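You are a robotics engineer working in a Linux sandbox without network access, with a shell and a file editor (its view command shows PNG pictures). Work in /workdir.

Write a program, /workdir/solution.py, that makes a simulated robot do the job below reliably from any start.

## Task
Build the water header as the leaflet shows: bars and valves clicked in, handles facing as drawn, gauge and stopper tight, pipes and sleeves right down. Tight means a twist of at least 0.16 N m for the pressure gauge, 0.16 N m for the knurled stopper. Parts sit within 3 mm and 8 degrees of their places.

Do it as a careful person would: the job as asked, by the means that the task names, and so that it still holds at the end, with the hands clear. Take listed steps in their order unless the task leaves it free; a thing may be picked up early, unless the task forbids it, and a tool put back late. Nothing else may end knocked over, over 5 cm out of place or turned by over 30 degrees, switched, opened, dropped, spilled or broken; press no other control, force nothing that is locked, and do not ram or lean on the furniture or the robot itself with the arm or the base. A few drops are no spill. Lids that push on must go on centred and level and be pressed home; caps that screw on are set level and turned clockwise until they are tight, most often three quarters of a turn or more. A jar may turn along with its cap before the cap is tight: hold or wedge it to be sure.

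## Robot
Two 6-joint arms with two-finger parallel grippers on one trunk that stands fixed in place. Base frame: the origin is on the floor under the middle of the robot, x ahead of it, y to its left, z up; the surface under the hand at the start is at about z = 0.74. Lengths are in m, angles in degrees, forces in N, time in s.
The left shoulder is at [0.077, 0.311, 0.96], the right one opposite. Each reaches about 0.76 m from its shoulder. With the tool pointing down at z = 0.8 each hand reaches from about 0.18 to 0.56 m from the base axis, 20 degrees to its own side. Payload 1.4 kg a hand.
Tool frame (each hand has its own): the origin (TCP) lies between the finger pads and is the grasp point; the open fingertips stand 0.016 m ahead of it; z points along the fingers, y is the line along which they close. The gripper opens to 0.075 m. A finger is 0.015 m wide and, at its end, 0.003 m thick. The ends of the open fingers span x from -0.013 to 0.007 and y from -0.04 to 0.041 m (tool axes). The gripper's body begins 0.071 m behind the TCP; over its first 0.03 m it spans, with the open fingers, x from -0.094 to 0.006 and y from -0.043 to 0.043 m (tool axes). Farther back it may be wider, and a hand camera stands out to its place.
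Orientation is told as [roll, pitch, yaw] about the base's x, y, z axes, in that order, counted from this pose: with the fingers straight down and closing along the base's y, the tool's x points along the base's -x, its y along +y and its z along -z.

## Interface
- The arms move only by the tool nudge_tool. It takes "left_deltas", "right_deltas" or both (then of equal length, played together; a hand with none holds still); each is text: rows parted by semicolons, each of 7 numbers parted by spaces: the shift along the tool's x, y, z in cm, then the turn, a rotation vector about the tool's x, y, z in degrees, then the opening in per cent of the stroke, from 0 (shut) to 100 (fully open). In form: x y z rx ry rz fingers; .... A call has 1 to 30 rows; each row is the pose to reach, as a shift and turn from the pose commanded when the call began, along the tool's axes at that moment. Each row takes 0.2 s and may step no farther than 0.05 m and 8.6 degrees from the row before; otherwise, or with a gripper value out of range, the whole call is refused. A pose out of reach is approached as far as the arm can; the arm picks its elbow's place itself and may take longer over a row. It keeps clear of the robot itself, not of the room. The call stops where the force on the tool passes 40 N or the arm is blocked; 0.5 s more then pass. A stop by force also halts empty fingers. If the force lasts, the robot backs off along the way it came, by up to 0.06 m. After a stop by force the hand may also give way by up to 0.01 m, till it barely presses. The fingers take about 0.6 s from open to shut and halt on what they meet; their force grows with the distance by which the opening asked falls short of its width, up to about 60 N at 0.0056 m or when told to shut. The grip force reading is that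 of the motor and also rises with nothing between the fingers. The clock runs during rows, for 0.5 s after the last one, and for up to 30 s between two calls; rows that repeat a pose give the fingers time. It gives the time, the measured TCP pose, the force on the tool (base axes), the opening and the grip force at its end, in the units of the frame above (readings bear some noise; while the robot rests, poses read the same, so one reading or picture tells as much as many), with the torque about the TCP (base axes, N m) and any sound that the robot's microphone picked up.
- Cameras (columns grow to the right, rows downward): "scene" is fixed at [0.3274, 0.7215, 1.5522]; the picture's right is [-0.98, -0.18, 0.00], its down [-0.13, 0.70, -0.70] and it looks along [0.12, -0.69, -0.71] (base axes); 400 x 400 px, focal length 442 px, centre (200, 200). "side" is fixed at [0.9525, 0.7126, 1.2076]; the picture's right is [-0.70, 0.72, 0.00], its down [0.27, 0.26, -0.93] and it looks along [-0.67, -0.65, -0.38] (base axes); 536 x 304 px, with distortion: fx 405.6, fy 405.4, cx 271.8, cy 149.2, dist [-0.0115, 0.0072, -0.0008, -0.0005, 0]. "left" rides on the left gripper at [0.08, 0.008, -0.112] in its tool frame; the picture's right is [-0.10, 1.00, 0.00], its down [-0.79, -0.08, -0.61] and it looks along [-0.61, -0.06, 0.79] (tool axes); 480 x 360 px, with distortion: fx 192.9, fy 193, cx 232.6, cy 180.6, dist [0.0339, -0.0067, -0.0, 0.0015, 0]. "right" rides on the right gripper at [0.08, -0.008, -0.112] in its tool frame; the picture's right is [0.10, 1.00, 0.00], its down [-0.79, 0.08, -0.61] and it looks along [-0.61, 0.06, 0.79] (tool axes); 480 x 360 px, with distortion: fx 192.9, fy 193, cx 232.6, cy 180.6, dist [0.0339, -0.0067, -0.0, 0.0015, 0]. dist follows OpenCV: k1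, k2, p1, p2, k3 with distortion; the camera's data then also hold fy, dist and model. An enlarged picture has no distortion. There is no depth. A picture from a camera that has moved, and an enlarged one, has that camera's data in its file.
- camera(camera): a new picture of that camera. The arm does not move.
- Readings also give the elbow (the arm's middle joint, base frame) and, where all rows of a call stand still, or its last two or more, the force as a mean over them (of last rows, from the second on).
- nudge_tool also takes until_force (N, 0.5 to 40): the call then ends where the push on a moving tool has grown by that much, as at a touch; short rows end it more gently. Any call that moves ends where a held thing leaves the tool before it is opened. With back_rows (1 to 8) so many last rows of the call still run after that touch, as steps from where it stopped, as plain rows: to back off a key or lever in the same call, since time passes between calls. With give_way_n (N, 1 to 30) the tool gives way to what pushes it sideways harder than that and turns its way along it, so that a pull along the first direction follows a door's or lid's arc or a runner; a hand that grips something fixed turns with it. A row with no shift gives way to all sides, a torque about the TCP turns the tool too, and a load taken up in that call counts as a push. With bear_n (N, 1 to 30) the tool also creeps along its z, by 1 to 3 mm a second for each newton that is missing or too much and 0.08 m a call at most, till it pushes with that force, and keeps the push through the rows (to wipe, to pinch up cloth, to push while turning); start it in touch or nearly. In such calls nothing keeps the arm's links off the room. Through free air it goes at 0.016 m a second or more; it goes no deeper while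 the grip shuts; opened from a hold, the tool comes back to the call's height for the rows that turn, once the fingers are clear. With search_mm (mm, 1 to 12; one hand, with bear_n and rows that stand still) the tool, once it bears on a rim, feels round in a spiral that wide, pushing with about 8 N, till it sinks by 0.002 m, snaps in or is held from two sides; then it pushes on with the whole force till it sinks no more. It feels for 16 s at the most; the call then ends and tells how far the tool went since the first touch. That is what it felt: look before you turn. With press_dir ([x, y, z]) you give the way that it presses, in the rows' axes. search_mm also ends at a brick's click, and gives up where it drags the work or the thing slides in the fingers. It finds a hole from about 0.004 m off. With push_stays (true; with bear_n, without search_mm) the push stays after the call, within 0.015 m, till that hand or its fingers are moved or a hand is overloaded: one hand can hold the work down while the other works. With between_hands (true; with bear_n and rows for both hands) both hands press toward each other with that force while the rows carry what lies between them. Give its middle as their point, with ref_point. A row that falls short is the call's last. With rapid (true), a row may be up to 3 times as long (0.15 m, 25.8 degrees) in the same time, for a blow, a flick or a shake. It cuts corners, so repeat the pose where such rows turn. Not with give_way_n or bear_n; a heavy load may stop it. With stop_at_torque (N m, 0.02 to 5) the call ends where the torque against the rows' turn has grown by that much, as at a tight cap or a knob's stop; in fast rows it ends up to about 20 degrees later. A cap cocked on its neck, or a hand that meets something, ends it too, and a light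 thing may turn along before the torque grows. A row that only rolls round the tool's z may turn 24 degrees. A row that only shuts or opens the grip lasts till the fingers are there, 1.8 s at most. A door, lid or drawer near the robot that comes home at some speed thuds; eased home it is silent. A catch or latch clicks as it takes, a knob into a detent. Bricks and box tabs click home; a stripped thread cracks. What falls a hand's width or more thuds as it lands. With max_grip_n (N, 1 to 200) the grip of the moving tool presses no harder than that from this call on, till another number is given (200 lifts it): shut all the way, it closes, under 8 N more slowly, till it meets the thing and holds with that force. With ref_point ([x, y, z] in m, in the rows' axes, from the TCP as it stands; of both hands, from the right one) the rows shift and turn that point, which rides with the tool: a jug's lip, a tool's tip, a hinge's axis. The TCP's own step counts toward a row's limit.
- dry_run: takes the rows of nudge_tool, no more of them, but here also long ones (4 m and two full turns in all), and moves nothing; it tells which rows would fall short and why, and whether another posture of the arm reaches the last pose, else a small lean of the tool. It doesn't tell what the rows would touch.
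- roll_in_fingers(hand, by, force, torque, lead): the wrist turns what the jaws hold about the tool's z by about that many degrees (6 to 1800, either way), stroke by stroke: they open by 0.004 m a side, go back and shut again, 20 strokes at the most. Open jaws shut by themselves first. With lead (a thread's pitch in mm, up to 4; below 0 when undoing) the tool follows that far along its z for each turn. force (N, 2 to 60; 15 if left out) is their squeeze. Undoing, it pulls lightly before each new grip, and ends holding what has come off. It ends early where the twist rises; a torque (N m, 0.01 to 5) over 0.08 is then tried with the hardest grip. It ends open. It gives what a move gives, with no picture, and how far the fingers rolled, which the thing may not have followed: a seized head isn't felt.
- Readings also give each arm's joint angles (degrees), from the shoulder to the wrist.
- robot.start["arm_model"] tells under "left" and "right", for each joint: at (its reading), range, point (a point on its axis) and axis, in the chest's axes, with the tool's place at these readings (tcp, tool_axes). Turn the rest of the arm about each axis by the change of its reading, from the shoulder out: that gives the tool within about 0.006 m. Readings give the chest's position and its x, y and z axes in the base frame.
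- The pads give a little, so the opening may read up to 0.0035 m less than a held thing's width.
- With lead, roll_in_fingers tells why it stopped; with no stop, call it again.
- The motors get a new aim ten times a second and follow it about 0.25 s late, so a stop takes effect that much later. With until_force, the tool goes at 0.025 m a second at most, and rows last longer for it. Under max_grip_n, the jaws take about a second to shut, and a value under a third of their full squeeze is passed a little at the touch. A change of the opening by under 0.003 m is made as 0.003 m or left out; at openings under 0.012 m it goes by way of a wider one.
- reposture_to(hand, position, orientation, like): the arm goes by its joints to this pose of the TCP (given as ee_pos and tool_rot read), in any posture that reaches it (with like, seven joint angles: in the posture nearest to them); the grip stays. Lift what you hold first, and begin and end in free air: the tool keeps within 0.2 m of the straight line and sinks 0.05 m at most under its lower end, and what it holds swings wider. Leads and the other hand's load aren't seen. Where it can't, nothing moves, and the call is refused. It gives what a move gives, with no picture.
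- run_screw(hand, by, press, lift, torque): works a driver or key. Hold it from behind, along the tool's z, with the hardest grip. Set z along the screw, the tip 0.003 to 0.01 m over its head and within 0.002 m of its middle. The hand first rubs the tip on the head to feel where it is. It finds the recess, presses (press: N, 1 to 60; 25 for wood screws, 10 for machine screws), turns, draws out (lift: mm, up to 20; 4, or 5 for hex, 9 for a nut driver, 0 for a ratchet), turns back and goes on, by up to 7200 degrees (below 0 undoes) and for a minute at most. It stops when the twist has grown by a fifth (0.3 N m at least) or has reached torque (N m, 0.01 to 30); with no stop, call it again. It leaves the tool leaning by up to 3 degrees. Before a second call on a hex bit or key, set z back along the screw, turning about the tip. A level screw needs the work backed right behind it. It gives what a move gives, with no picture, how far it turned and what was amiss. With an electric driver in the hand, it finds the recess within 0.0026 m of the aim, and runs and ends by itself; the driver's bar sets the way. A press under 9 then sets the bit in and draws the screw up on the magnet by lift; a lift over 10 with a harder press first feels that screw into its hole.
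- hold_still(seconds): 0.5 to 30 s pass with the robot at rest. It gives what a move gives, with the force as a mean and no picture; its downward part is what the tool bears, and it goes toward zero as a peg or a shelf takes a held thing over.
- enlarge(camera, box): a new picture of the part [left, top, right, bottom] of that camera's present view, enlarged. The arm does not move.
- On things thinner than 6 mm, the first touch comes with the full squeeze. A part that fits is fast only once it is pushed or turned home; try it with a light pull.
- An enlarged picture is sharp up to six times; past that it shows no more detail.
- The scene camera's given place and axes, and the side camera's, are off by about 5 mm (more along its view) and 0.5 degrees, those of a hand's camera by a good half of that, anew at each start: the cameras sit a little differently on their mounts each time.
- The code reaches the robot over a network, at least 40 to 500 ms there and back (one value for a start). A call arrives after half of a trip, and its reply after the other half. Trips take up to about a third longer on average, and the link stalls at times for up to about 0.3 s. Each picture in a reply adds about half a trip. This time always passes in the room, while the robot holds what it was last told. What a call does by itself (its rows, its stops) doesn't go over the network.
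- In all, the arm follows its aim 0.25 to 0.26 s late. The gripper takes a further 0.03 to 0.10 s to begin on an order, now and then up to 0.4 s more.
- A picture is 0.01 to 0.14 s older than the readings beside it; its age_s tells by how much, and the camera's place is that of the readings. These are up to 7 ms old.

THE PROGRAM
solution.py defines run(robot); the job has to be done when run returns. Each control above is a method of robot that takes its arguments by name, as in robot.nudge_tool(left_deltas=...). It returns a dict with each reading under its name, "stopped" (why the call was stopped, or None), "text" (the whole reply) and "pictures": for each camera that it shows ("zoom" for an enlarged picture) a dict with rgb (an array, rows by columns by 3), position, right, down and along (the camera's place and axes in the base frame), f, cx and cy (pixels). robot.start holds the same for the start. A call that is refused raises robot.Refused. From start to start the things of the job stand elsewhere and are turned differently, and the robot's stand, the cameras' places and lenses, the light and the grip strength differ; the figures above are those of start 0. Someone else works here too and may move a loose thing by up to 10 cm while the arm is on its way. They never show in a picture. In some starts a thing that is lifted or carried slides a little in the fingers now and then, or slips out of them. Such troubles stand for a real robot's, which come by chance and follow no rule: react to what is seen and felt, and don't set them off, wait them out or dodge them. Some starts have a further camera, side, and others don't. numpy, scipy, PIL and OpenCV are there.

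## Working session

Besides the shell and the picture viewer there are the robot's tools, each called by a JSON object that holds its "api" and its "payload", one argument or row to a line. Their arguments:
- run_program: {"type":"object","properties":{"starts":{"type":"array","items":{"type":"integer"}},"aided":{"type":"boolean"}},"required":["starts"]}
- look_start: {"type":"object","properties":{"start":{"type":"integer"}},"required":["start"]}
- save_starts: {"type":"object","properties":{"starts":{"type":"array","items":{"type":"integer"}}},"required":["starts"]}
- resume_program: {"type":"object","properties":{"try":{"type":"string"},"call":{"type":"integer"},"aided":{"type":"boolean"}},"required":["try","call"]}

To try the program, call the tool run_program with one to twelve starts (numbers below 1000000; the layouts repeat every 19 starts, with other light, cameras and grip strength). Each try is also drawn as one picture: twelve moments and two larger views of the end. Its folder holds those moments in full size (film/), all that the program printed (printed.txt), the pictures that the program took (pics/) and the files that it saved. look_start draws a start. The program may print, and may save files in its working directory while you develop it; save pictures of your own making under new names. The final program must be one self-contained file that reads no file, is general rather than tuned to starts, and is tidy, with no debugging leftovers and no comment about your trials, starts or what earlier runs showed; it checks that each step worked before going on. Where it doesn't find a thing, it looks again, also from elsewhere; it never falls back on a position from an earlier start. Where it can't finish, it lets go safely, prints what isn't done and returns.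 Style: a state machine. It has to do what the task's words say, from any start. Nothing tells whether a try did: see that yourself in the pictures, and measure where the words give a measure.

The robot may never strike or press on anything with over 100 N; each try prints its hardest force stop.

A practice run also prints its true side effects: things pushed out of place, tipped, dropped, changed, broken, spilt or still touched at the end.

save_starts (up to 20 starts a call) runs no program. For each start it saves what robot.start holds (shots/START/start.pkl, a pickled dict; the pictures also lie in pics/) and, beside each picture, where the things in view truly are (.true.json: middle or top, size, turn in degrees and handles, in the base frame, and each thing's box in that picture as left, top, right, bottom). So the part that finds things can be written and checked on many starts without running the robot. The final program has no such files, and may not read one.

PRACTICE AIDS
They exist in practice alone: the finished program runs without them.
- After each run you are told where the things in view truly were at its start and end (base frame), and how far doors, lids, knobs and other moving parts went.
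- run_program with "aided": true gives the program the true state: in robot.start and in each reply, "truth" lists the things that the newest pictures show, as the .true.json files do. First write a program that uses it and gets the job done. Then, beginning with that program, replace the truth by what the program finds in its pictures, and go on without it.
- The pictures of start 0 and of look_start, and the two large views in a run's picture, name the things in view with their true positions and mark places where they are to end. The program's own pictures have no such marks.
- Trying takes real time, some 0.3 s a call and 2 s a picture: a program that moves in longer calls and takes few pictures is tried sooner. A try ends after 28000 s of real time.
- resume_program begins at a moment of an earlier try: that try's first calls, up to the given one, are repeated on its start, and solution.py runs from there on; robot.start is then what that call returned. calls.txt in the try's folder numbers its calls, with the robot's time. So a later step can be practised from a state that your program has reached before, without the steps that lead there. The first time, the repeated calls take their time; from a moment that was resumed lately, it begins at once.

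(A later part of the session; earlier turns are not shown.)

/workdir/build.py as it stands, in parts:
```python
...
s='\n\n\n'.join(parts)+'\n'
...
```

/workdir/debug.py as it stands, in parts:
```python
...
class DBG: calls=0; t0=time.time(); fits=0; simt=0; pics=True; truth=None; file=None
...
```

{"api": "run_program", "payload": {
  "starts": [300,301,302,303,304,305,306,307,308,309]
}}

```text
start 300: the program ran to its end; ended at 1884 s after 1335 calls; force stops 0; side effects: none; picture: runs/053_start300/film.png
truly, at the start (base frame, m): blue pipe stub middle [0.554, 0.457, 0.796], turned -87.0 degrees; copper sleeve middle [0.288, -0.35, 0.764], turned -89.0 degrees; blue pipe stub middle [0.556, 0.407, 0.796], turned -87.0 degrees; copper sleeve middle [0.287, -0.3, 0.764], turned -89.0 degrees; blue pipe stub middle [0.559, 0.357, 0.796], turned -87.0 degrees; copper sleeve middle [0.286, -0.25, 0.764], turned -89.0 degrees; red pipe stub middle [0.562, 0.307, 0.796], turned -87.0 degrees; copper sleeve middle [0.285, -0.2, 0.764], turned -89.0 degrees; red pipe stub middle [0.564, 0.257, 0.796], turned -87.0 degrees; copper sleeve middle [0.284, -0.15, 0.764], turned -89.0 degrees; cold water bar middle [0.352, 0.342, 0.763], turned -62.0 degrees; blue handled valve middle [0.55, -0.124, 0.774], turned -168.0 degrees; blue handled valve middle [0.354, -0.199, 0.778], turned -89.0 degrees; blue handled valve middle [0.355, -0.249, 0.778], turned -89.0 degrees; hot water bar middle [0.519, 0.24, 0.77], turned 90.0 degrees; red handled valve middle [0.356, -0.299, 0.778], turned -89.0 degrees
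truly, at the end (base frame, m): blue pipe stub middle [0.46, 0.12, 0.878], turned -174.0 degrees; copper sleeve middle [0.552, 0.094, 0.866], turned 29.0 degrees; blue pipe stub middle [0.46, 0.07, 0.878], turned 157.0 degrees; copper sleeve middle [0.551, 0.043, 0.866], turned -45.0 degrees; blue pipe stub middle [0.46, 0.02, 0.878], turned -147.0 degrees; copper sleeve middle [0.46, 0.02, 0.846], turned -44.0 degrees; red pipe stub middle [0.551, 0.043, 0.898], turned -102.0 degrees; copper sleeve middle [0.46, 0.07, 0.846], turned -53.0 degrees; red pipe stub middle [0.552, 0.094, 0.898], turned -132.0 degrees; copper sleeve middle [0.459, 0.12, 0.846], turned -44.0 degrees; cold water bar middle [0.46, 0.048, 0.783], turned -90.0 degrees; blue handled valve middle [0.454, 0.07, 0.824], turned -91.0 degrees; blue handled valve middle [0.454, 0.12, 0.824], turned -90.0 degrees; blue handled valve middle [0.454, 0.02, 0.824], turned -91.0 degrees; hot water bar middle [0.552, 0.048, 0.803], turned -90.0 degrees; red handled valve middle [0.546, 0.095, 0.844], turned -91.0 degrees
the header is built

start 301: the program ran to its end; ended at 3327 s after 1850 calls; force stops 0; side effects: none; picture: runs/053_start301/film.png
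truly, at the start (base frame, m): blue pipe stub middle [0.458, 0.509, 0.796], turned -67.0 degrees; copper sleeve middle [0.453, -0.357, 0.75], turned -13.0 degrees; blue pipe stub middle [0.477, 0.462, 0.796], turned -67.0 degrees; copper sleeve middle [0.425, -0.27, 0.764], turned -90.0 degrees; blue pipe stub middle [0.497, 0.416, 0.796], turned -67.0 degrees; copper sleeve middle [0.425, -0.22, 0.764], turned -90.0 degrees; red pipe stub middle [0.516, 0.37, 0.796], turned -67.0 degrees; copper sleeve middle [0.425, -0.17, 0.764], turned -90.0 degrees; red pipe stub middle [0.535, 0.324, 0.796], turned -67.0 degrees; copper sleeve middle [0.448, -0.096, 0.764], turned 161.0 degrees; cold water bar middle [0.286, 0.356, 0.761], turned -80.0 degrees; blue handled valve middle [0.494, -0.12, 0.778], turned -90.0 degrees; blue handled valve middle [0.494, -0.17, 0.778], turned -90.0 degrees; blue handled valve middle [0.494, -0.22, 0.778], turned -90.0 degrees; hot water bar middle [0.41, 0.483, 0.77], turned 126.0 degrees; red handled valve middle [0.494, -0.27, 0.778], turned -90.0 degrees
truly, at the end (base frame, m): blue pipe stub middle [0.46, 0.119, 0.878], turned -156.0 degrees; copper sleeve middle [0.459, 0.069, 0.846], turned -178.0 degrees; blue pipe stub middle [0.46, 0.169, 0.878], turned 175.0 degrees; copper sleeve middle [0.552, 0.096, 0.866], turned -30.0 degrees; blue pipe stub middle [0.459, 0.069, 0.878], turned -147.0 degrees; copper sleeve middle [0.46, 0.119, 0.846], turned -59.0 degrees; red pipe stub middle [0.552, 0.096, 0.898], turned -98.0 degrees; copper sleeve middle [0.46, 0.169, 0.846], turned -91.0 degrees; red pipe stub middle [0.552, 0.145, 0.898], turned -174.0 degrees; copper sleeve middle [0.552, 0.145, 0.866], turned -156.0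 degrees; cold water bar middle [0.46, 0.098, 0.783], turned -90.0 degrees; blue handled valve middle [0.454, 0.17, 0.824], turned -90.0 degrees; blue handled valve middle [0.454, 0.12, 0.824], turned -90.0 degrees; blue handled valve middle [0.454, 0.07, 0.824], turned -91.0 degrees; hot water bar middle [0.552, 0.098, 0.803], turned -90.0 degrees; red handled valve middle [0.546, 0.145, 0.844], turned -90.0 degrees
setback: the sleeve doesn't show where it should
setback: the sleeve doesn't show where it should
not done: gauge

start 302: the program ran to its end; ended at 2156 s after 1417 calls; force stops 0; side effects: none; picture: runs/053_start302/film.png
truly, at the start (base frame, m): blue pipe stub middle [0.524, 0.539, 0.796], turned -82.0 degrees; copper sleeve middle [0.389, -0.329, 0.764], turned -91.0 degrees; blue pipe stub middle [0.53, 0.49, 0.796], turned -82.0 degrees; copper sleeve middle [0.391, -0.279, 0.764], turned -91.0 degrees; blue pipe stub middle [0.537, 0.44, 0.796], turned -82.0 degrees; copper sleeve middle [0.392, -0.229, 0.764], turned -91.0 degrees; red pipe stub middle [0.543, 0.391, 0.796], turned -82.0 degrees; copper sleeve middle [0.393, -0.179, 0.764], turned -91.0 degrees; red pipe stub middle [0.55, 0.341, 0.796], turned -82.0 degrees; copper sleeve middle [0.394, -0.129, 0.764], turned -91.0 degrees; cold water bar middle [0.389, 0.289, 0.77], turned 75.0 degrees; blue handled valve middle [0.463, -0.131, 0.778], turned -91.0 degrees; blue handled valve middle [0.462, -0.181, 0.778], turned -91.0 degrees; blue handled valve middle [0.461, -0.231, 0.778], turned -91.0 degrees; hot water bar middle [0.462, 0.431, 0.777], turned -82.0 degrees; red handled valve middle [0.459, -0.281, 0.778], turned -91.0 degrees
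truly, at the end (base frame, m): blue pipe stub middle [0.51, 0.07, 0.878], turned -122.0 degrees; copper sleeve middle [0.51, 0.171, 0.846], turned -4.0 degrees; blue pipe stub middle [0.51, 0.17, 0.878], turned 178.0 degrees; copper sleeve middle [0.601, 0.096, 0.866], turned -46.0 degrees; blue pipe stub middle [0.511, 0.118, 0.878], turned -94.0 degrees; copper sleeve middle [0.511, 0.07, 0.846], turned -58.0 degrees; red pipe stub middle [0.602, 0.145, 0.898], turned -89.0 degrees; copper sleeve middle [0.602, 0.145, 0.866], turned -26.0 degrees; red pipe stub middle [0.602, 0.095, 0.898], turned -81.0 degrees; copper sleeve middle [0.51, 0.119, 0.846], turned -63.0 degrees; cold water bar middle [0.51, 0.098, 0.783], turned -90.0 degrees; blue handled valve middle [0.504, 0.17, 0.824], turned -89.0 degrees; blue handled valve middle [0.504, 0.07, 0.824], turned -90.0 degrees; blue handled valve middle [0.504, 0.119, 0.824], turned -90.0 degrees; hot water bar middle [0.602, 0.098, 0.803], turned -90.0 degrees; red handled valve middle [0.596, 0.145, 0.844], turned -90.0 degrees
setback: the red valve doesn't show where it should
the header is built

start 303: the program ran to its end; ended at 2775 s after 1676 calls; force stops 3, the hardest at 40 N; side effects: none; picture: runs/053_start303/film.png
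truly, at the start (base frame, m): blue pipe stub middle [0.557, 0.457, 0.796], turned -87.0 degrees; copper sleeve middle [0.445, -0.4, 0.748], turned -102.0 degrees; blue pipe stub middle [0.56, 0.407, 0.796], turned -87.0 degrees; copper sleeve middle [0.431, -0.311, 0.764], turned -90.0 degrees; blue pipe stub middle [0.563, 0.357, 0.796], turned -87.0 degrees; copper sleeve middle [0.431, -0.261, 0.764], turned -90.0 degrees; red pipe stub middle [0.566, 0.307, 0.796], turned -87.0 degrees; copper sleeve middle [0.431, -0.211, 0.764], turned -90.0 degrees; red pipe stub middle [0.568, 0.257, 0.796], turned -87.0 degrees; copper sleeve middle [0.43, -0.161, 0.764], turned -90.0 degrees; cold water bar middle [0.398, 0.268, 0.77], turned -73.0 degrees; blue handled valve middle [0.499, -0.161, 0.778], turned -90.0 degrees; blue handled valve middle [0.5, -0.211, 0.778], turned -90.0 degrees; blue handled valve middle [0.5, -0.261, 0.778], turned -90.0 degrees; hot water bar middle [0.49, 0.4, 0.77], turned -84.0 degrees; red handled valve middle [0.5, -0.311, 0.778], turned -90.0 degrees
truly, at the end (base frame, m): blue pipe stub middle [0.461, 0.119, 0.879], turned -103.0 degrees; copper sleeve middle [0.459, 0.07, 0.846], turned 40.0 degrees; blue pipe stub middle [0.46, 0.02, 0.878], turned -163.0 degrees; copper sleeve middle [0.46, 0.02, 0.846], turned -37.0 degrees; blue pipe stub middle [0.46, 0.07, 0.878], turned -71.0 degrees; copper sleeve middle [0.461, 0.12, 0.847], turned -43.0 degrees; red pipe stub middle [0.552, 0.045, 0.898], turned -104.0 degrees; copper sleeve middle [0.552, 0.045, 0.866], turned -78.0 degrees; red pipe stub middle [0.553, 0.095, 0.898], turned -119.0 degrees; copper sleeve middle [0.553, 0.095, 0.866], turned -60.0 degrees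; cold water bar middle [0.46, 0.048, 0.783], turned -90.0 degrees; blue handled valve middle [0.454, 0.02, 0.824], turned -90.0 degrees; blue handled valve middle [0.454, 0.07, 0.824], turned -90.0 degrees; blue handled valve middle [0.454, 0.12, 0.825], turned -91.0 degrees; hot water bar middle [0.552, 0.048, 0.803], turned -90.0 degrees; red handled valve middle [0.546, 0.095, 0.844], turned -91.0 degrees
setback: the fingers don't get round the stopper
setback: the red valve doesn't show where it should
the header is built

start 304: the program ran to its end; ended at 2042 s after 1525 calls; force stops 1, the hardest at 40 N; side effects: none; picture: runs/053_start304/film.png
truly, at the start (base frame, m): blue pipe stub middle [0.454, 0.39, 0.796], turned -82.0 degrees; copper sleeve middle [0.349, -0.457, 0.764], turned -96.0 degrees; blue pipe stub middle [0.461, 0.34, 0.796], turned -82.0 degrees; copper sleeve middle [0.354, -0.407, 0.764], turned -96.0 degrees; blue pipe stub middle [0.468, 0.291, 0.796], turned -82.0 degrees; copper sleeve middle [0.359, -0.358, 0.764], turned -96.0 degrees; red pipe stub middle [0.475, 0.241, 0.796], turned -82.0 degrees; copper sleeve middle [0.364, -0.308, 0.764], turned -96.0 degrees; red pipe stub middle [0.482, 0.192, 0.796], turned -82.0 degrees; copper sleeve middle [0.369, -0.258, 0.764], turned -96.0 degrees; cold water bar middle [0.235, 0.232, 0.763], turned 138.0 degrees; blue handled valve middle [0.488, -0.188, 0.76], turned -3.0 degrees; blue handled valve middle [0.433, -0.315, 0.778], turned -96.0 degrees; blue handled valve middle [0.428, -0.364, 0.778], turned -96.0 degrees; hot water bar middle [0.404, 0.194, 0.77], turned -66.0 degrees; red handled valve middle [0.423, -0.414, 0.778], turned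 -96.0 degrees
truly, at the end (base frame, m): blue pipe stub middle [0.46, 0.019, 0.878], turned -166.0 degrees; copper sleeve middle [0.46, -0.03, 0.846], turned -35.0 degrees; blue pipe stub middle [0.46, 0.07, 0.878], turned 159.0 degrees; copper sleeve middle [0.46, 0.019, 0.846], turned -16.0 degrees; blue pipe stub middle [0.46, -0.03, 0.878], turned -144.0 degrees; copper sleeve middle [0.553, -0.005, 0.866], turned -31.0 degrees; red pipe stub middle [0.552, -0.005, 0.898], turned -95.0 degrees; copper sleeve middle [0.46, 0.07, 0.846], turned -55.0 degrees; red pipe stub middle [0.552, 0.044, 0.899], turned -151.0 degrees; copper sleeve middle [0.552, 0.044, 0.867], turned -73.0 degrees; cold water bar middle [0.46, -0.002, 0.783], turned -90.0 degrees; blue handled valve middle [0.454, -0.03, 0.824], turned -91.0 degrees; blue handled valve middle [0.454, 0.07, 0.824], turned -91.0 degrees; blue handled valve middle [0.454, 0.019, 0.824], turned -91.0 degrees; hot water bar middle [0.552, -0.002, 0.803], turned -90.0 degrees; red handled valve middle [0.546, 0.044, 0.845], turned -91.0 degrees
setback: the cold bar doesn't show where it should
the header is built

start 305: the program ran to its end; ended at 2056 s after 1399 calls; force stops 0; side effects: none; picture: runs/053_start305/film.png
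truly, at the start (base frame, m): blue pipe stub middle [0.575, 0.45, 0.796], turned -90.0 degrees; copper sleeve middle [0.444, -0.407, 0.749], turned -28.0 degrees; blue pipe stub middle [0.575, 0.4, 0.796], turned -90.0 degrees; copper sleeve middle [0.425, -0.32, 0.764], turned -90.0 degrees; blue pipe stub middle [0.575, 0.35, 0.796], turned -90.0 degrees; copper sleeve middle [0.425, -0.27, 0.764], turned -90.0 degrees; red pipe stub middle [0.575, 0.3, 0.796], turned -90.0 degrees; copper sleeve middle [0.425, -0.22, 0.764], turned -90.0 degrees; red pipe stub middle [0.575, 0.25, 0.796], turned -90.0 degrees; copper sleeve middle [0.468, -0.128, 0.748], turned 88.0 degrees; cold water bar middle [0.352, 0.253, 0.754], turned 113.0 degrees; blue handled valve middle [0.494, -0.17, 0.778], turned -90.0 degrees; blue handled valve middle [0.494, -0.22, 0.778], turned -90.0 degrees; blue handled valve middle [0.494, -0.27, 0.778], turned -90.0 degrees; hot water bar middle [0.497, 0.174, 0.768], turned 105.0 degrees; red handled valve middle [0.494, -0.32, 0.778], turned -90.0 degrees
truly, at the end (base frame, m): blue pipe stub middle [0.46, 0.07, 0.878], turned 161.0 degrees; copper sleeve middle [0.459, 0.02, 0.846], turned 62.0 degrees; blue pipe stub middle [0.46, 0.12, 0.878], turned -107.0 degrees; copper sleeve middle [0.552, 0.096, 0.866], turned -40.0 degrees; blue pipe stub middle [0.46, 0.02, 0.878], turned -148.0 degrees; copper sleeve middle [0.551, 0.045, 0.866], turned -59.0 degrees; red pipe stub middle [0.552, 0.095, 0.898], turned -104.0 degrees; copper sleeve middle [0.459, 0.07, 0.846], turned -49.0 degrees; red pipe stub middle [0.551, 0.045, 0.898], turned -76.0 degrees; copper sleeve middle [0.461, 0.12, 0.846], turned 56.0 degrees; cold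 water bar middle [0.46, 0.048, 0.783], turned -90.0 degrees; blue handled valve middle [0.454, 0.02, 0.824], turned -90.0 degrees; blue handled valve middle [0.454, 0.07, 0.824], turned -92.0 degrees; blue handled valve middle [0.454, 0.12, 0.824], turned -91.0 degrees; hot water bar middle [0.552, 0.048, 0.803], turned -90.0 degrees; red handled valve middle [0.546, 0.095, 0.844], turned -91.0 degrees
the header is built

start 306: the program ran to its end; ended at 1717 s after 1172 calls; force stops 0; side effects: none; picture: runs/053_start306/film.png
truly, at the start (base frame, m): blue pipe stub middle [0.605, 0.375, 0.796], turned -108.0 degrees; copper sleeve middle [0.439, -0.449, 0.764], turned -89.0 degrees; blue pipe stub middle [0.589, 0.327, 0.796], turned -108.0 degrees; copper sleeve middle [0.438, -0.399, 0.764], turned -89.0 degrees; blue pipe stub middle [0.574, 0.28, 0.796], turned -108.0 degrees; copper sleeve middle [0.437, -0.349, 0.764], turned -89.0 degrees; red pipe stub middle [0.558, 0.232, 0.796], turned -108.0 degrees; copper sleeve middle [0.435, -0.299, 0.764], turned -89.0 degrees; red pipe stub middle [0.543, 0.184, 0.796], turned -108.0 degrees; copper sleeve middle [0.434, -0.249, 0.764], turned -89.0 degrees; cold water bar middle [0.33, 0.308, 0.763], turned -58.0 degrees; blue handled valve middle [0.542, -0.174, 0.774], turned -162.0 degrees; blue handled valve middle [0.504, -0.297, 0.778], turned -89.0 degrees; blue handled valve middle [0.506, -0.347, 0.778], turned -89.0 degrees; hot water bar middle [0.503, 0.304, 0.777], turned -108.0 degrees; red handled valve middle [0.507, -0.397, 0.778], turned -89.0 degrees
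truly, at the end (base frame, m): blue pipe stub middle [0.461, 0.019, 0.878], turned -93.0 degrees; copper sleeve middle [0.461, 0.02, 0.846], turned -35.0 degrees; blue pipe stub middle [0.46, 0.07, 0.878], turned -120.0 degrees; copper sleeve middle [0.553, 0.044, 0.866], turned -36.0 degrees; blue pipe stub middle [0.46, -0.03, 0.878], turned -96.0 degrees; copper sleeve middle [0.46, 0.07, 0.846], turned -32.0 degrees; red pipe stub middle [0.552, 0.044, 0.898], turned -122.0 degrees; copper sleeve middle [0.551, -0.005, 0.866], turned -53.0 degrees; red pipe stub middle [0.552, -0.005, 0.898], turned -111.0 degrees; copper sleeve middle [0.46, -0.031, 0.846], turned -41.0 degrees; cold water bar middle [0.46, -0.002, 0.783], turned -90.0 degrees; blue handled valve middle [0.454, 0.02, 0.824], turned -91.0 degrees; blue handled valve middle [0.454, 0.07, 0.824], turned -90.0 degrees; blue handled valve middle [0.454, -0.03, 0.824], turned -92.0 degrees; hot water bar middle [0.552, -0.002, 0.803], turned -90.0 degrees; red handled valve middle [0.546, 0.045, 0.844], turned -90.0 degrees
the header is built

start 307: the program ran to its end; ended at 2102 s after 1442 calls; force stops 0; side effects: none; picture: runs/053_start307/film.png
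truly, at the start (base frame, m): blue pipe stub middle [0.546, 0.5, 0.796], turned -79.0 degrees; copper sleeve middle [0.368, -0.385, 0.764], turned -99.0 degrees; blue pipe stub middle [0.556, 0.45, 0.796], turned -79.0 degrees; copper sleeve middle [0.375, -0.336, 0.764], turned -99.0 degrees; blue pipe stub middle [0.565, 0.401, 0.796], turned -79.0 degrees; copper sleeve middle [0.383, -0.287, 0.764], turned -99.0 degrees; red pipe stub middle [0.574, 0.352, 0.796], turned -79.0 degrees; copper sleeve middle [0.401, -0.208, 0.764], turned -91.0 degrees; red pipe stub middle [0.584, 0.303, 0.796], turned -79.0 degrees; copper sleeve middle [0.495, -0.042, 0.76], turned 164.0 degrees; cold water bar middle [0.369, 0.259, 0.76], turned -65.0 degrees; blue handled valve middle [0.467, -0.198, 0.778], turned -99.0 degrees; blue handled valve middle [0.459, -0.248, 0.778], turned -99.0 degrees; blue handled valve middle [0.451, -0.297, 0.778], turned -99.0 degrees; hot water bar middle [0.491, 0.388, 0.777], turned -79.0 degrees; red handled valve middle [0.444, -0.347, 0.778], turned -99.0 degrees
truly, at the end (base frame, m): blue pipe stub middle [0.459, 0.02, 0.878], turned -171.0 degrees; copper sleeve middle [0.552, 0.045, 0.866], turned -90.0 degrees; blue pipe stub middle [0.46, 0.12, 0.878], turned 174.0 degrees; copper sleeve middle [0.459, 0.02, 0.846], turned -48.0 degrees; blue pipe stub middle [0.459, 0.071, 0.878], turned -157.0 degrees; copper sleeve middle [0.46, 0.121, 0.846], turned -73.0 degrees; red pipe stub middle [0.552, 0.045, 0.898], turned -96.0 degrees; copper sleeve middle [0.552, 0.094, 0.866], turned -51.0 degrees; red pipe stub middle [0.552, 0.094, 0.898], turned -127.0 degrees; copper sleeve middle [0.46, 0.07, 0.846], turned -157.0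 degrees; cold water bar middle [0.46, 0.048, 0.783], turned -90.0 degrees; blue handled valve middle [0.454, 0.02, 0.824], turned -91.0 degrees; blue handled valve middle [0.454, 0.12, 0.824], turned -91.0 degrees; blue handled valve middle [0.453, 0.07, 0.824], turned -91.0 degrees; hot water bar middle [0.552, 0.048, 0.803], turned -90.0 degrees; red handled valve middle [0.546, 0.095, 0.844], turned -90.0 degrees
the header is built

start 308: the program ran to its end; ended at 2317 s after 1553 calls; force stops 0; side effects: none; picture: runs/053_start308/film.png
truly, at the start (base frame, m): blue pipe stub middle [0.592, 0.501, 0.796], turned -89.0 degrees; copper sleeve middle [0.414, -0.39, 0.764], turned -86.0 degrees; blue pipe stub middle [0.593, 0.451, 0.796], turned -89.0 degrees; copper sleeve middle [0.411, -0.34, 0.764], turned -86.0 degrees; blue pipe stub middle [0.594, 0.401, 0.796], turned -89.0 degrees; copper sleeve middle [0.408, -0.29, 0.764], turned -86.0 degrees; red pipe stub middle [0.594, 0.351, 0.796], turned -89.0 degrees; copper sleeve middle [0.405, -0.24, 0.764], turned -86.0 degrees; red pipe stub middle [0.595, 0.301, 0.796], turned -89.0 degrees; copper sleeve middle [0.451, -0.13, 0.748], turned 7.0 degrees; cold water bar middle [0.34, 0.387, 0.762], turned -42.0 degrees; blue handled valve middle [0.47, -0.186, 0.778], turned -86.0 degrees; blue handled valve middle [0.474, -0.236, 0.778], turned -86.0 degrees; blue handled valve middle [0.477, -0.286, 0.778], turned -86.0 degrees; hot water bar middle [0.52, 0.332, 0.77], turned 96.0 degrees; red handled valve middle [0.48, -0.336, 0.778], turned -86.0 degrees
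truly, at the end (base frame, m): blue pipe stub middle [0.459, 0.02, 0.878], turned -92.0 degrees; copper sleeve middle [0.459, 0.021, 0.846], turned -32.0 degrees; blue pipe stub middle [0.462, 0.12, 0.879], turned -109.0 degrees; copper sleeve middle [0.553, 0.096, 0.866], turned -61.0 degrees; blue pipe stub middle [0.46, 0.07, 0.878], turned -120.0 degrees; copper sleeve middle [0.553, 0.045, 0.866], turned -73.0 degrees; red pipe stub middle [0.553, 0.045, 0.898], turned -91.0 degrees; copper sleeve middle [0.46, 0.07, 0.846], turned -62.0 degrees; red pipe stub middle [0.553, 0.095, 0.898], turned -121.0 degrees; copper sleeve middle [0.462, 0.12, 0.847], turned -26.0 degrees; cold water bar middle [0.46, 0.048, 0.783], turned -90.0 degrees; blue handled valve middle [0.454, 0.12, 0.825], turned -92.0 degrees; blue handled valve middle [0.454, 0.07, 0.824], turned -90.0 degrees; blue handled valve middle [0.454, 0.02, 0.824], turned -91.0 degrees; hot water bar middle [0.552, 0.048, 0.803], turned -90.0 degrees; red handled valve middle [0.546, 0.095, 0.844], turned -91.0 degrees
setback: the stopper has slipped from the hand
setback: the hand was stopped while it turned the gauge
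the header is built

start 309: the program ran to its end; ended at 2290 s after 1615 calls; force stops 0; side effects: none; picture: runs/053_start309/film.png
truly, at the start (base frame, m): blue pipe stub middle [0.617, 0.439, 0.796], turned -104.0 degrees; copper sleeve middle [0.432, -0.41, 0.749], turned -178.0 degrees; blue pipe stub middle [0.605, 0.39, 0.796], turned -104.0 degrees; copper sleeve middle [0.425, -0.32, 0.764], turned -90.0 degrees; blue pipe stub middle [0.593, 0.341, 0.796], turned -104.0 degrees; copper sleeve middle [0.425, -0.27, 0.764], turned -90.0 degrees; red pipe stub middle [0.581, 0.293, 0.796], turned -104.0 degrees; copper sleeve middle [0.425, -0.22, 0.764], turned -90.0 degrees; red pipe stub middle [0.57, 0.244, 0.796], turned -104.0 degrees; copper sleeve middle [0.425, -0.17, 0.764], turned -90.0 degrees; cold water bar middle [0.396, 0.4, 0.766], turned 29.0 degrees; blue handled valve middle [0.494, -0.17, 0.778], turned -90.0 degrees; blue handled valve middle [0.494, -0.22, 0.778], turned -90.0 degrees; blue handled valve middle [0.494, -0.27, 0.778], turned -90.0 degrees; hot water bar middle [0.521, 0.36, 0.777], turned -104.0 degrees; red handled valve middle [0.494, -0.32, 0.778], turned -90.0 degrees
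truly, at the end (base frame, m): blue pipe stub middle [0.46, 0.07, 0.878], turned -105.0 degrees; copper sleeve middle [0.459, 0.019, 0.846], turned 75.0 degrees; blue pipe stub middle [0.46, 0.12, 0.878], turned -123.0 degrees; copper sleeve middle [0.552, 0.093, 0.866], turned -58.0 degrees; blue pipe stub middle [0.459, 0.019, 0.878], turned 179.0 degrees; copper sleeve middle [0.459, 0.07, 0.846], turned -45.0 degrees; red pipe stub middle [0.552, 0.094, 0.898], turned -118.0 degrees; copper sleeve middle [0.552, 0.044, 0.866], turned -62.0 degrees; red pipe stub middle [0.552, 0.044, 0.898], turned -105.0 degrees; copper sleeve middle [0.46, 0.12, 0.846], turned -66.0 degrees; cold water bar middle [0.46, 0.048, 0.783], turned -90.0 degrees; blue handled valve middle [0.454, 0.12, 0.824], turned -91.0 degrees; blue handled valve middle [0.454, 0.02, 0.824], turned -90.0 degrees; blue handled valve middle [0.454, 0.07, 0.824], turned -91.0 degrees; hot water bar middle [0.552, 0.048, 0.803], turned -90.0 degrees; red handled valve middle [0.546, 0.094, 0.844], turned -90.0 degrees
setback: the gauge doesn't show where it should
setback: the blue valve has slipped from the hand
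the header is built
```

View /workdir/runs/053_start301/film.png

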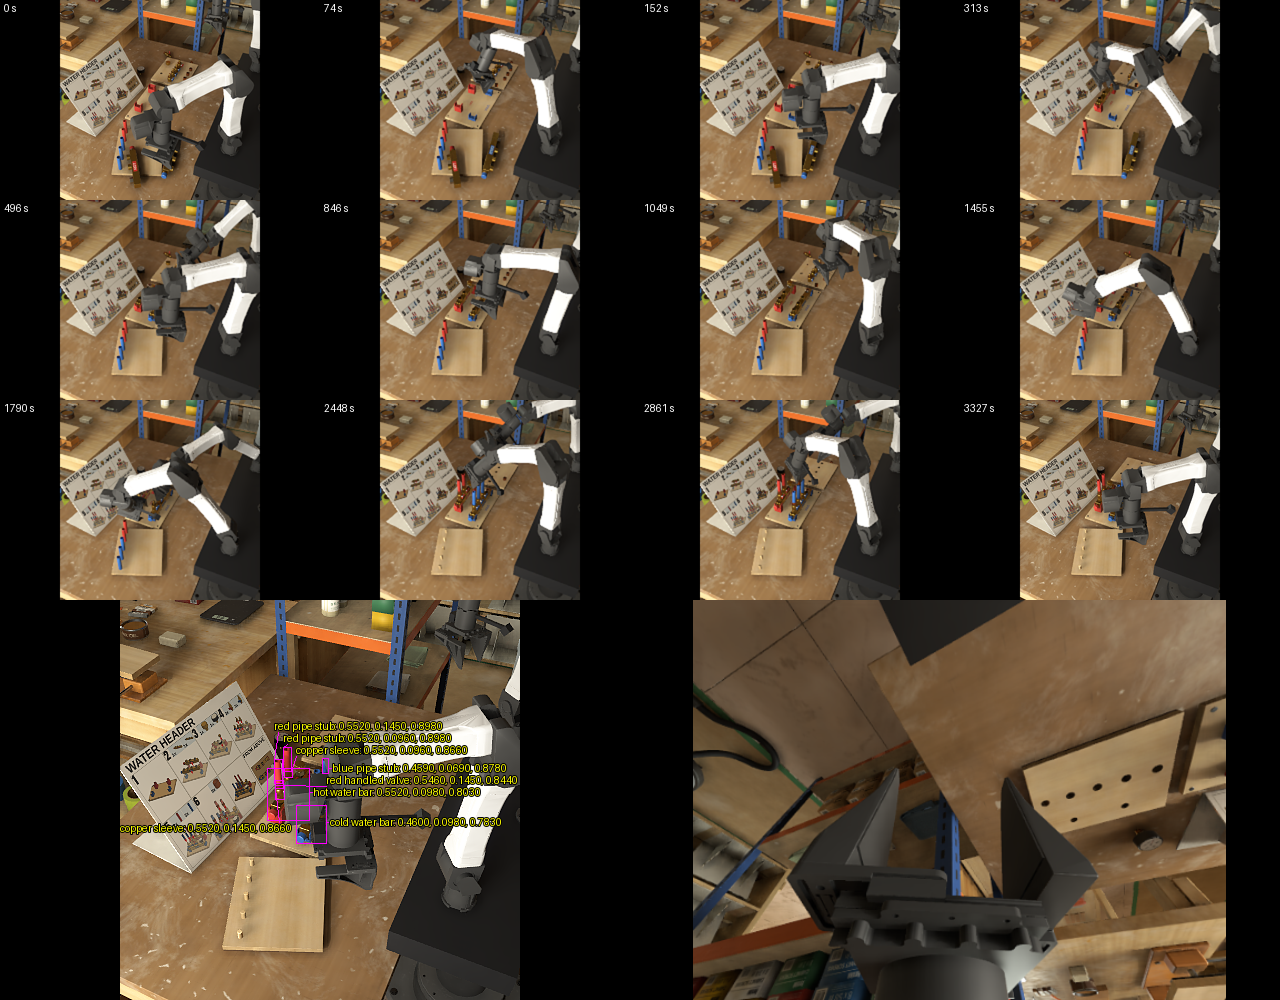

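```bash
cd /workdir; cat debug.py; cat exp/r2.py exp/r3.py; cat build.py; cat Q P
```

```text
# ---- development only
import pickle, time, os, traceback
np.set_printoptions(precision=2,suppress=True,linewidth=200)
class DBG: calls=0; t0=time.time(); fits=0; simt=0; pics=True; truth=None; file=None
def log(*a):
    if DBG.file is None: DBG.file=open('log.txt','a')
    print('[%d %.0fs r%.0f]'%(DBG.calls,DBG.simt,time.time()-DBG.t0),*a,file=DBG.file,flush=True)
def fmt(d): return '%s mm %s deg'%((d[:3]/MM).round(1),(d[3:]/DEG).round(1))
def desc(T):
    z=T[:3,2]; return 'at %s az %.0f tilt %.0f'%((T[:3,3]/MM).round(1),np.arctan2(z[1],z[0])/DEG,np.arccos(np.clip(-z[2],-1,1))/DEG)
class Proxy:
    def __init__(s,r): s.r=r; s.start=r.start; s.Refused=r.Refused; DBG.truth=r.start.get('truth'); s.last=r.start
    def __getattr__(s,n):
        f=getattr(s.r,n)
        def g(**k):
            DBG.calls+=1
            r=f(**k); DBG.simt=r.get('time_s',DBG.simt)
            if 'truth' in r: DBG.truth=r['truth']
            if n not in('camera','enlarge'):
                s.last=r; h=k.get('hand') or ('left' if 'left_deltas' in k else 'right')
                extra=[l for l in r['text'].split('\n') if l and not l.startswith(('left_','right_','chest','time_s','truth','stops so far')) and 'joints allow' not in l]
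                o={a:b for a,b in k.items() if 'deltas' not in a and a not in('position','orientation','hand','like')}
                if set(o)-{'max_grip_n'} or (extra and n!='reposture_to') or DBG.verbose: log('   call',n,h,o,'F',r[h+'_ft_force'],'w',r[h+'_gripper_width'],'|',' / '.join(extra)[:500])
            return r
        return g
DBG.verbose=False
def overlay(view,outline,k=1,text=''):
    im=cv2.resize(np.clip(view.rgb[...,::-1],0,255).astype('u1'),None,fx=k,fy=k,interpolation=cv2.INTER_CUBIC)
    for p,s in zip((outline.pixels+.5)*k-.5,getattr(outline,'share',np.ones(len(outline.points)))):
        cv2.circle(im,(int(p[0]*16),int(p[1]*16)),10,(0,255,0) if s>.4 else (255,0,255),-1,cv2.LINE_AA,4)
    cv2.putText(im,text,(3,12),0,.42,(255,255,0)); return im
_fit=Cell.fit_once
def _dfit(self,views,*a,**k):
    T=[x.frame for x in self.arms]; t=time.time(); f=_fit(self,views,*a,**k); out=[]; retry=a[-1]==3.0
    for i,(view,o) in enumerate(zip(views,f.outlines)):
        if DBG.pics:
            os.makedirs('fit',exist_ok=True); cv2.imwrite('fit/%04d_%d%s.jpg'%(DBG.calls,i,'r'*retry),overlay(view,o,1,''))
        out.append('%.2f/%d'%((o.share*o.length).sum()/(o.length.sum()+1e-9),len(o.points)))
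    if DBG.fitlog or retry: log('   refit %.2f>%.2f'%(DBG.weak,f.weakest) if retry else '   fit',*[x.hand[0]+' '+fmt(difference(x.frame,t0))+(' held %.2f'%x.held.support if x.held else '') for x,t0 in zip(self.arms,T) if x.palm in f.slots],'sup',*out,'%.1fs'%(time.time()-t))
    DBG.weak=f.weakest
    return f
Cell.fit_once=_dfit
def _named():
    out={}
    for n,v in list(globals().items()):
        if isinstance(v,(Shape,type,Fitting)) and not n.startswith('_'): out[n]=v
        elif isinstance(v,dict) and n.isupper(): out.update({(n,k):x for k,x in v.items() if isinstance(x,Shape) and not isinstance(k,Shape)})
        elif isinstance(v,list) and n.isupper(): out.update({(n,k):x for k,x in enumerate(v) if isinstance(x,Shape)})
    out.update({('State',s.name):s for s in State})
    return out
def checkpoint(obj,name):
    ids={id(v):k for k,v in _named().items()}
    class P(pickle.Pickler):
        def reducer_override(s,o):
            if isinstance(o,View): return View.__new__,(View,),{k:v for k,v in o.__dict__.items() if k not in('rgb','hidden') or o in obj.views}
            return NotImplemented
        def persistent_id(s,o): return 'robot' if isinstance(o,Proxy) else ids.get(id(o))
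    os.makedirs('ck',exist_ok=True)
    P(open('ck/%04d_%s.pkl'%(DBG.calls,name),'wb')).dump((obj,DBG.calls))
def restore(f,robot=None):
    names=_named()
    class U(pickle.Unpickler):
        def persistent_load(s,k): return robot if k=='robot' else names[k]
    obj,DBG.calls=U(open(f,'rb')).load()
    for s in obj.seats: vars(s).setdefault('retries',0)
    vars(obj).setdefault('reviews',0); vars(obj).setdefault('fetched',[])
    return obj
_strive=Cell.strive
def _dstrive(self,arm,aims,**k):
    q=arm.q; lag=arm.lag.copy(); dr=arm.droop(q); import sys; who=sys._getframe(1).f_code.co_name; _strive(self,arm,aims,**k)
    with open('trace.pkl','ab') as f: pickle.dump(dict(n=DBG.calls,who=who,hand=arm.hand,aims=np.array(aims),q0=q,q1=arm.q,lag=lag,stick=arm.sticking.copy(),droop=dr,F=arm.force,T=arm.torque,stop=self.stopped,held=arm.held and arm.held.name,text=[l for l in self.text.split('\n') if l and not l.startswith(('left_','right_','chest','truth','stops so far'))]),f)
Cell.strive=_dstrive
_tap=Cell.tap
def _dtap(self,arm,step):
    q=arm.q; _tap(self,arm,step)
    if DBG.taps: log('     tap',step/DEG,'got',(arm.q-q)/DEG)
Cell.tap=_dtap
DBG.taps=False; DBG.fitlog=False; DBG.stop=None; DBG.resume=None; DBG.hook=None
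def where(b): return '%s(%s t%.0f)'%(b.name,' '.join('%.0f'%x for x in b.middle/MM),angle_between(b.frame[:3,2],Z)/DEG)
def rel(seat,part):
    d=difference(inverse(seat.sunk(0))@part.frame,inverse(seat.sunk(0))@seat.target(part,0))
    return 'xy %.1f %.1f depth %.1f rot %.1f %.1f %.1f'%(d[0]/MM,d[1]/MM,-d[2]/MM,*d[3:]/DEG)
def wrap_(cls,name,after):
    f=getattr(cls,name)
    def g(self,*a,**k):
        r=f(self,*a,**k); after(self,r,*a,**k); return r
    setattr(cls,name,g)
_track=Hands.track
def _dtrack(self,arms,part,*rest):
    F=part.frame; G=part.holder is not None and [a for a in self.arms if a.held][0].grasp
    try: return _track(self,arms,part,*rest)
    finally:
        a=[a for a in self.arms if a.held is part]
        if len(arms)==1 or not getattr(self,'seat',None): log('  track',part.name,'sup %.2f seen %.0f'%(part.support,part.seen/MM),('in hand '+fmt(difference(inverse(a[0].grasp),inverse(self.move.grip)))) if a else fmt(difference(part.frame,F)))
        else:
            land=''
            if a and self.seat.depth(part)<-.002: e=a[0].miss(inverse(a[0].grasp),self.seat.target(part,0),True)[0]; land='land %.2f %.2f'%(-e[0]/MM,-e[1]/MM)
            log('  watch sup %.2f/%.2f'%(part.support,self.seat.carrier.support),rel(self.seat,part),land)
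Hands.track=_dtrack
wrap_(Arm,'read',lambda s,r,reply:setattr(s,'force',np.array(reply[s.hand+'_ft_force'])))
wrap_(Hands,'has_slid',lambda s,r,a,v:r and log('  SLID',a.held.name,fmt(difference(inverse(a.grasp),inverse(s.move.grip)))))
wrap_(Hands,'lane',lambda s,r,m,f:log('  lane',(r[0]/MM).round(0),'open %.0f'%(r[1]/MM)))
wrap_(Hands,'close_in',lambda s,r,m,f,b:log('  close_in',norm(difference(m.arm.frame,m.part.frame@m.grip)[:3])<.0045,fmt(difference(m.arm.frame,m.part.frame@m.grip))))
wrap_(Hands,'right_up',lambda s,r,a,seat:log('  right_up',(seat.overhang/MM)[:2]))
wrap_(Job,'on_review',lambda s,r:log('  review',' '.join('%s:%.1f/%.1f/%.2f'%(x.name[-5:],x.depth(x.part)/MM,norm(x.overhang)/MM,x.part.support) for x in s.seats if x.part),'DOUBT',[x.name for x in s.doubted]))
wrap_(Cell,'calibrate_camera',lambda s,r,a,v:log('  mount',a.hand,fmt(difference(inverse(CAMERA[a.hand])@a.camera,pose()))))
wrap_(Cell,'grip',lambda s,r,a,o,*f:o==0 and s.state is State.PICK and log('  clasp width %.1f want %.1f'%(a.width/MM,s.move.width/MM)))
wrap_(Hands,'approach',lambda s,r,m:log('  approach off',fmt(difference(m.arm.frame,m.part.frame@m.grip)),'part moved',fmt(difference(m.part.frame,m.start))))
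wrap_(Cell,'shove',lambda s,r,a,f,F,*x:log('  shove',F,'stop',s.stopped))
wrap_(Cell,'swing',lambda s,r,a,x:log('  swing %.1f'%(x/DEG),'F',a.force))
wrap_(Chart,'find_parts',lambda s,r,*a:log('  parts',' '.join(where(b)+'%.0f'%(100*b.quality) for b in s.loose),'MISSING',s.missing()))
wrap_(Hands,'stroke',lambda s,r,m,seat,a,b,q:log('  stroke %.0f deg grip %.0f twist %.2f'%((a-b)/DEG,q,r)))
wrap_(Hands,'examine',lambda s,r,seat:log('  examine',r,seat.name,'sup %.2f seen %.0f'%(seat.part.support,seat.part.seen/MM),rel(seat,seat.part),'filled',seat.filled,'over',(seat.overhang/MM)[:2]))
_nf=Job.note_failure
def _dnf(self):
    import sys; e=sys.exc_info()[1]; log('*** SETBACK',e if isinstance(e,Setback) else traceback.format_exc()); _nf(self)
Job.note_failure=_dnf
_step=Job.step
def _dstep(self):
    s=self.state
    if s.name in('SURVEY','CHOOSE','ENTER','FASTEN','CHECK','RECOVER','INSPECT','REVIEW','SET_DOWN'): checkpoint(self,s.name)
    if s.name=='PICK':
        m=self.move; log('PICK',where(m.part),m.arm.hand,'cost %.1f w%.0f'%(m.cost,m.width/MM),desc(m.start@m.grip),'->',desc(m.end@m.grip),'rough' if m.rough else 'seat' if m.stand is None else 'bench','risk %.1f'%m.risk)
    elif s.name=='INSPECT': log('INSPECT',where(self.suspect),'q %.2f'%self.suspect.quality)
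    else: log(s.name)
    _step(self)
Job.step=_dstep
def run(robot):
    robot=Proxy(robot)
    job=restore(DBG.resume,robot) if DBG.resume else Job(robot)
    try:
        if DBG.hook and DBG.hook(job): return
        while job.state is not State.DONE and not (DBG.stop and DBG.stop(job)): job.step()
        checkpoint(job,'END')
    except Exception: log(traceback.format_exc()); raise
    finally: log('END done',[s.name for s in job.seats if s.done].__len__(),'of 19')
DBG.stop=lambda j: j.setbacks>=8 or time.time()-DBG.t0>5000
DBG.resume='/workdir/runs/050_start73/ck/0442_SURVEY.pkl'
DBG.stop=lambda j: j.setbacks>=6 or all(s.done for s in j.seats if s.stage==2)
"""build.py [extra.py ...] -> solution.py = src/*.py (+ debug + extras)"""
import sys, glob
parts=[open(f).read().rstrip('\n') for f in sorted(glob.glob('/workdir/src/*.py'))]
if len(sys.argv)>1:
    parts.append(open('/workdir/debug.py').read())
    parts+=[open(f).read() for f in sys.argv[1:] if f!='-']
s='\n\n\n'.join(parts)+'\n'
compile(s,'solution.py','exec'); open('/workdir/solution.py','w').write(s); print(len(s.splitlines()),'lines')
#!/usr/bin/env python
"""Q run : one short token per move, anomalies in full"""
import sys,glob,re
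for f in sorted(glob.glob('/workdir/runs/%s*/log.txt'%sys.argv[1])):
    out=['== '+f.split('/')[-2]]; cur=None; t=r=0
    def flush():
        global cur
        if cur: out[-1]+=' %s%s[%d w%d v%d%s]%s'%(cur['name'],cur['how'],cur['n'],cur['w'],cur['v'],' P%s'%cur['P'] if cur['P'] else '',''.join(cur['x']))
        cur=None
    for l in open(f):
        m=re.match(r'\[(\d+) (\d+)s r(\d+)\] (.*)',l)
        if not m: flush(); out.append(l.rstrip()[:160]); continue
        n,t,r,s=int(m[1]),m[2],m[3],m[4].strip(); k=s.split()[0]
        if k=='PICK':
            flush(); p=re.match(r'PICK (.*?)\((.*?)\) (.)\w+ cost (\S+) (w\d+) at .*? az (\S+) tilt (\S+) -> .*? az (\S+) tilt (\S+) (\w+)',s)
            cur=dict(name=''.join(w[0] for w in p[1].split()).upper() if ' ' in p[1] else p[1][:2],how=p[3]+{'seat':'','bench':'>','rough':'~'}[p[10]],n=n,w=0,v=0,P='',x=[])
        elif k in('***','SURVEY','INSPECT','REVIEW','review','FINISH','END'):
            if k=='INSPECT': flush(); out[-1]+=' I'
            else: flush(); out.append('%d %ss r%s %s'%(n,t,r,s[:260] if k!='review' else s[s.index('DOUBT'):]))
        elif k=='parts':
            miss=s[s.index('MISSING'):]
            if miss!='MISSING []': out[-1]+=' '+miss
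        elif cur:
            if k=='watch': cur['w']+=1
            elif k=='swing': cur['v']+=float(s.split()[1])>0
            elif k=='shove': cur['P']=s.split()[1]
            elif k=='SLID': cur['x'].append('S')
            elif k=='close_in' and 'False' in s: cur['x'].append('C')
            elif k=='stroke': cur['k']=cur.get('k',0)+1; cur['P']='k%d:%s'%(cur['k'],s.split()[6])
            elif k=='examine' and not ('examine True' in s and 'filled True' in s): cur['x'].append('(EX '+s[8:100]+')')
            elif k=='call':
                x=s.split('|')[1]
                for key,short in(('snap','*'),('pop','POP'),('thud','THUD'),('crack','CRACK'),('blocked','B'),('out of reach','O'),('passed','F'),('left the tool','L')):
                    if key in x: cur['x'].append(short)
    flush(); print('\n'.join(out))
#!/bin/bash
# P run from to [width] : raw log lines
awk -F'[][ ]' -v a=$2 -v b=$3 '$2>=a && $2<=b' /workdir/runs/$1*/log.txt | grep -v "CHOOSE\|RECOVER\|lane\|ENTER$\|SET_DOWN$\|CHECK$" | sed -E 's/^\[([0-9]+) [0-9]+s r[0-9]+\] +/\1 /; s/ +/ /g; s/\[ /[/g' | cut -c1-${4:-170}
## 02:00 29 Dec: tint BEFORE mount fit (was a bug); lane(); clicks count; right_up; doubted queue; robust find_board/tray
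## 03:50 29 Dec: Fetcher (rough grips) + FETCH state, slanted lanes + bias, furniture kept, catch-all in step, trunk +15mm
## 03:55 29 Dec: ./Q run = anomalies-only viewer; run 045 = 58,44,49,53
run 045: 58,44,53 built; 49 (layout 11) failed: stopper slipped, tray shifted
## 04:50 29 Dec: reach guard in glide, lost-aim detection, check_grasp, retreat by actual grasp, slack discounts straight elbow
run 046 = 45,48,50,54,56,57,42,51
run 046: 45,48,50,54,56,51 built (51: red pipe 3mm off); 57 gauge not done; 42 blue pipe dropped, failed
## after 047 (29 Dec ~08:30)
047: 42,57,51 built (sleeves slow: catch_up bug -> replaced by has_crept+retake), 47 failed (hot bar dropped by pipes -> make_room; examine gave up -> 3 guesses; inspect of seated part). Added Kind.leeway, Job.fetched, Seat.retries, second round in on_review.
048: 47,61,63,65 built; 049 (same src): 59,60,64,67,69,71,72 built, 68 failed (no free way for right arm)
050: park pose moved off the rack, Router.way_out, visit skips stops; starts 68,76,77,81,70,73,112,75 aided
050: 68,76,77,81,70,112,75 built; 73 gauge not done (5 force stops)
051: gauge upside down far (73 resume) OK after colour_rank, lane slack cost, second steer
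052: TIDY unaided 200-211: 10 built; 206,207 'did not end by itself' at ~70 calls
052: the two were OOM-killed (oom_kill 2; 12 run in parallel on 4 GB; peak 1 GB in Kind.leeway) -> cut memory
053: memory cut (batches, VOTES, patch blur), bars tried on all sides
053 unaided 300-309: 9 built; 301 not done: gauge
```

```bash
cd /workdir; ls runs/053_start300/pics | tail -8; cat > tmp/ends.py <<'EOF'
import sys,glob,cv2,numpy as np,json
ims=[]
for d in sorted(glob.glob('/workdir/runs/%s_*'%sys.argv[1])):
    z=sorted(glob.glob(d+'/pics/*zoom*.png'),key=lambda f:int(f.split('/')[-1].split('_')[0]))[-2:]
    for f in z:
        im=cv2.resize(cv2.imread(f)[::-1,::-1].copy(),(400,300),interpolation=cv2.INTER_AREA); cv2.putText(im,d.split('start')[-1]+' '+f.split('/')[-1],(3,14),0,.5,(255,255,0)); ims.append(im)
while len(ims)%4: ims.append(0*ims[0])
cv2.imwrite('/workdir/tmp/m.png',np.vstack([np.hstack(ims[i:i+4]) for i in range(0,len(ims),4)]))
EOF
python tmp/ends.py 053; cat > exp/r4.py <<'EOF'
DBG.stop=lambda j: j.setbacks>=6 or j.surveys>=4 or (j.seats and all(s.done for s in j.seats if s.stage==2))
EOF
python build.py exp/r4.py
```

```text
994_zoom.json
994_zoom.png
995_zoom.json
995_zoom.png
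998_zoom.json
998_zoom.png
999_zoom.json
999_zoom.png
3186 lines
```

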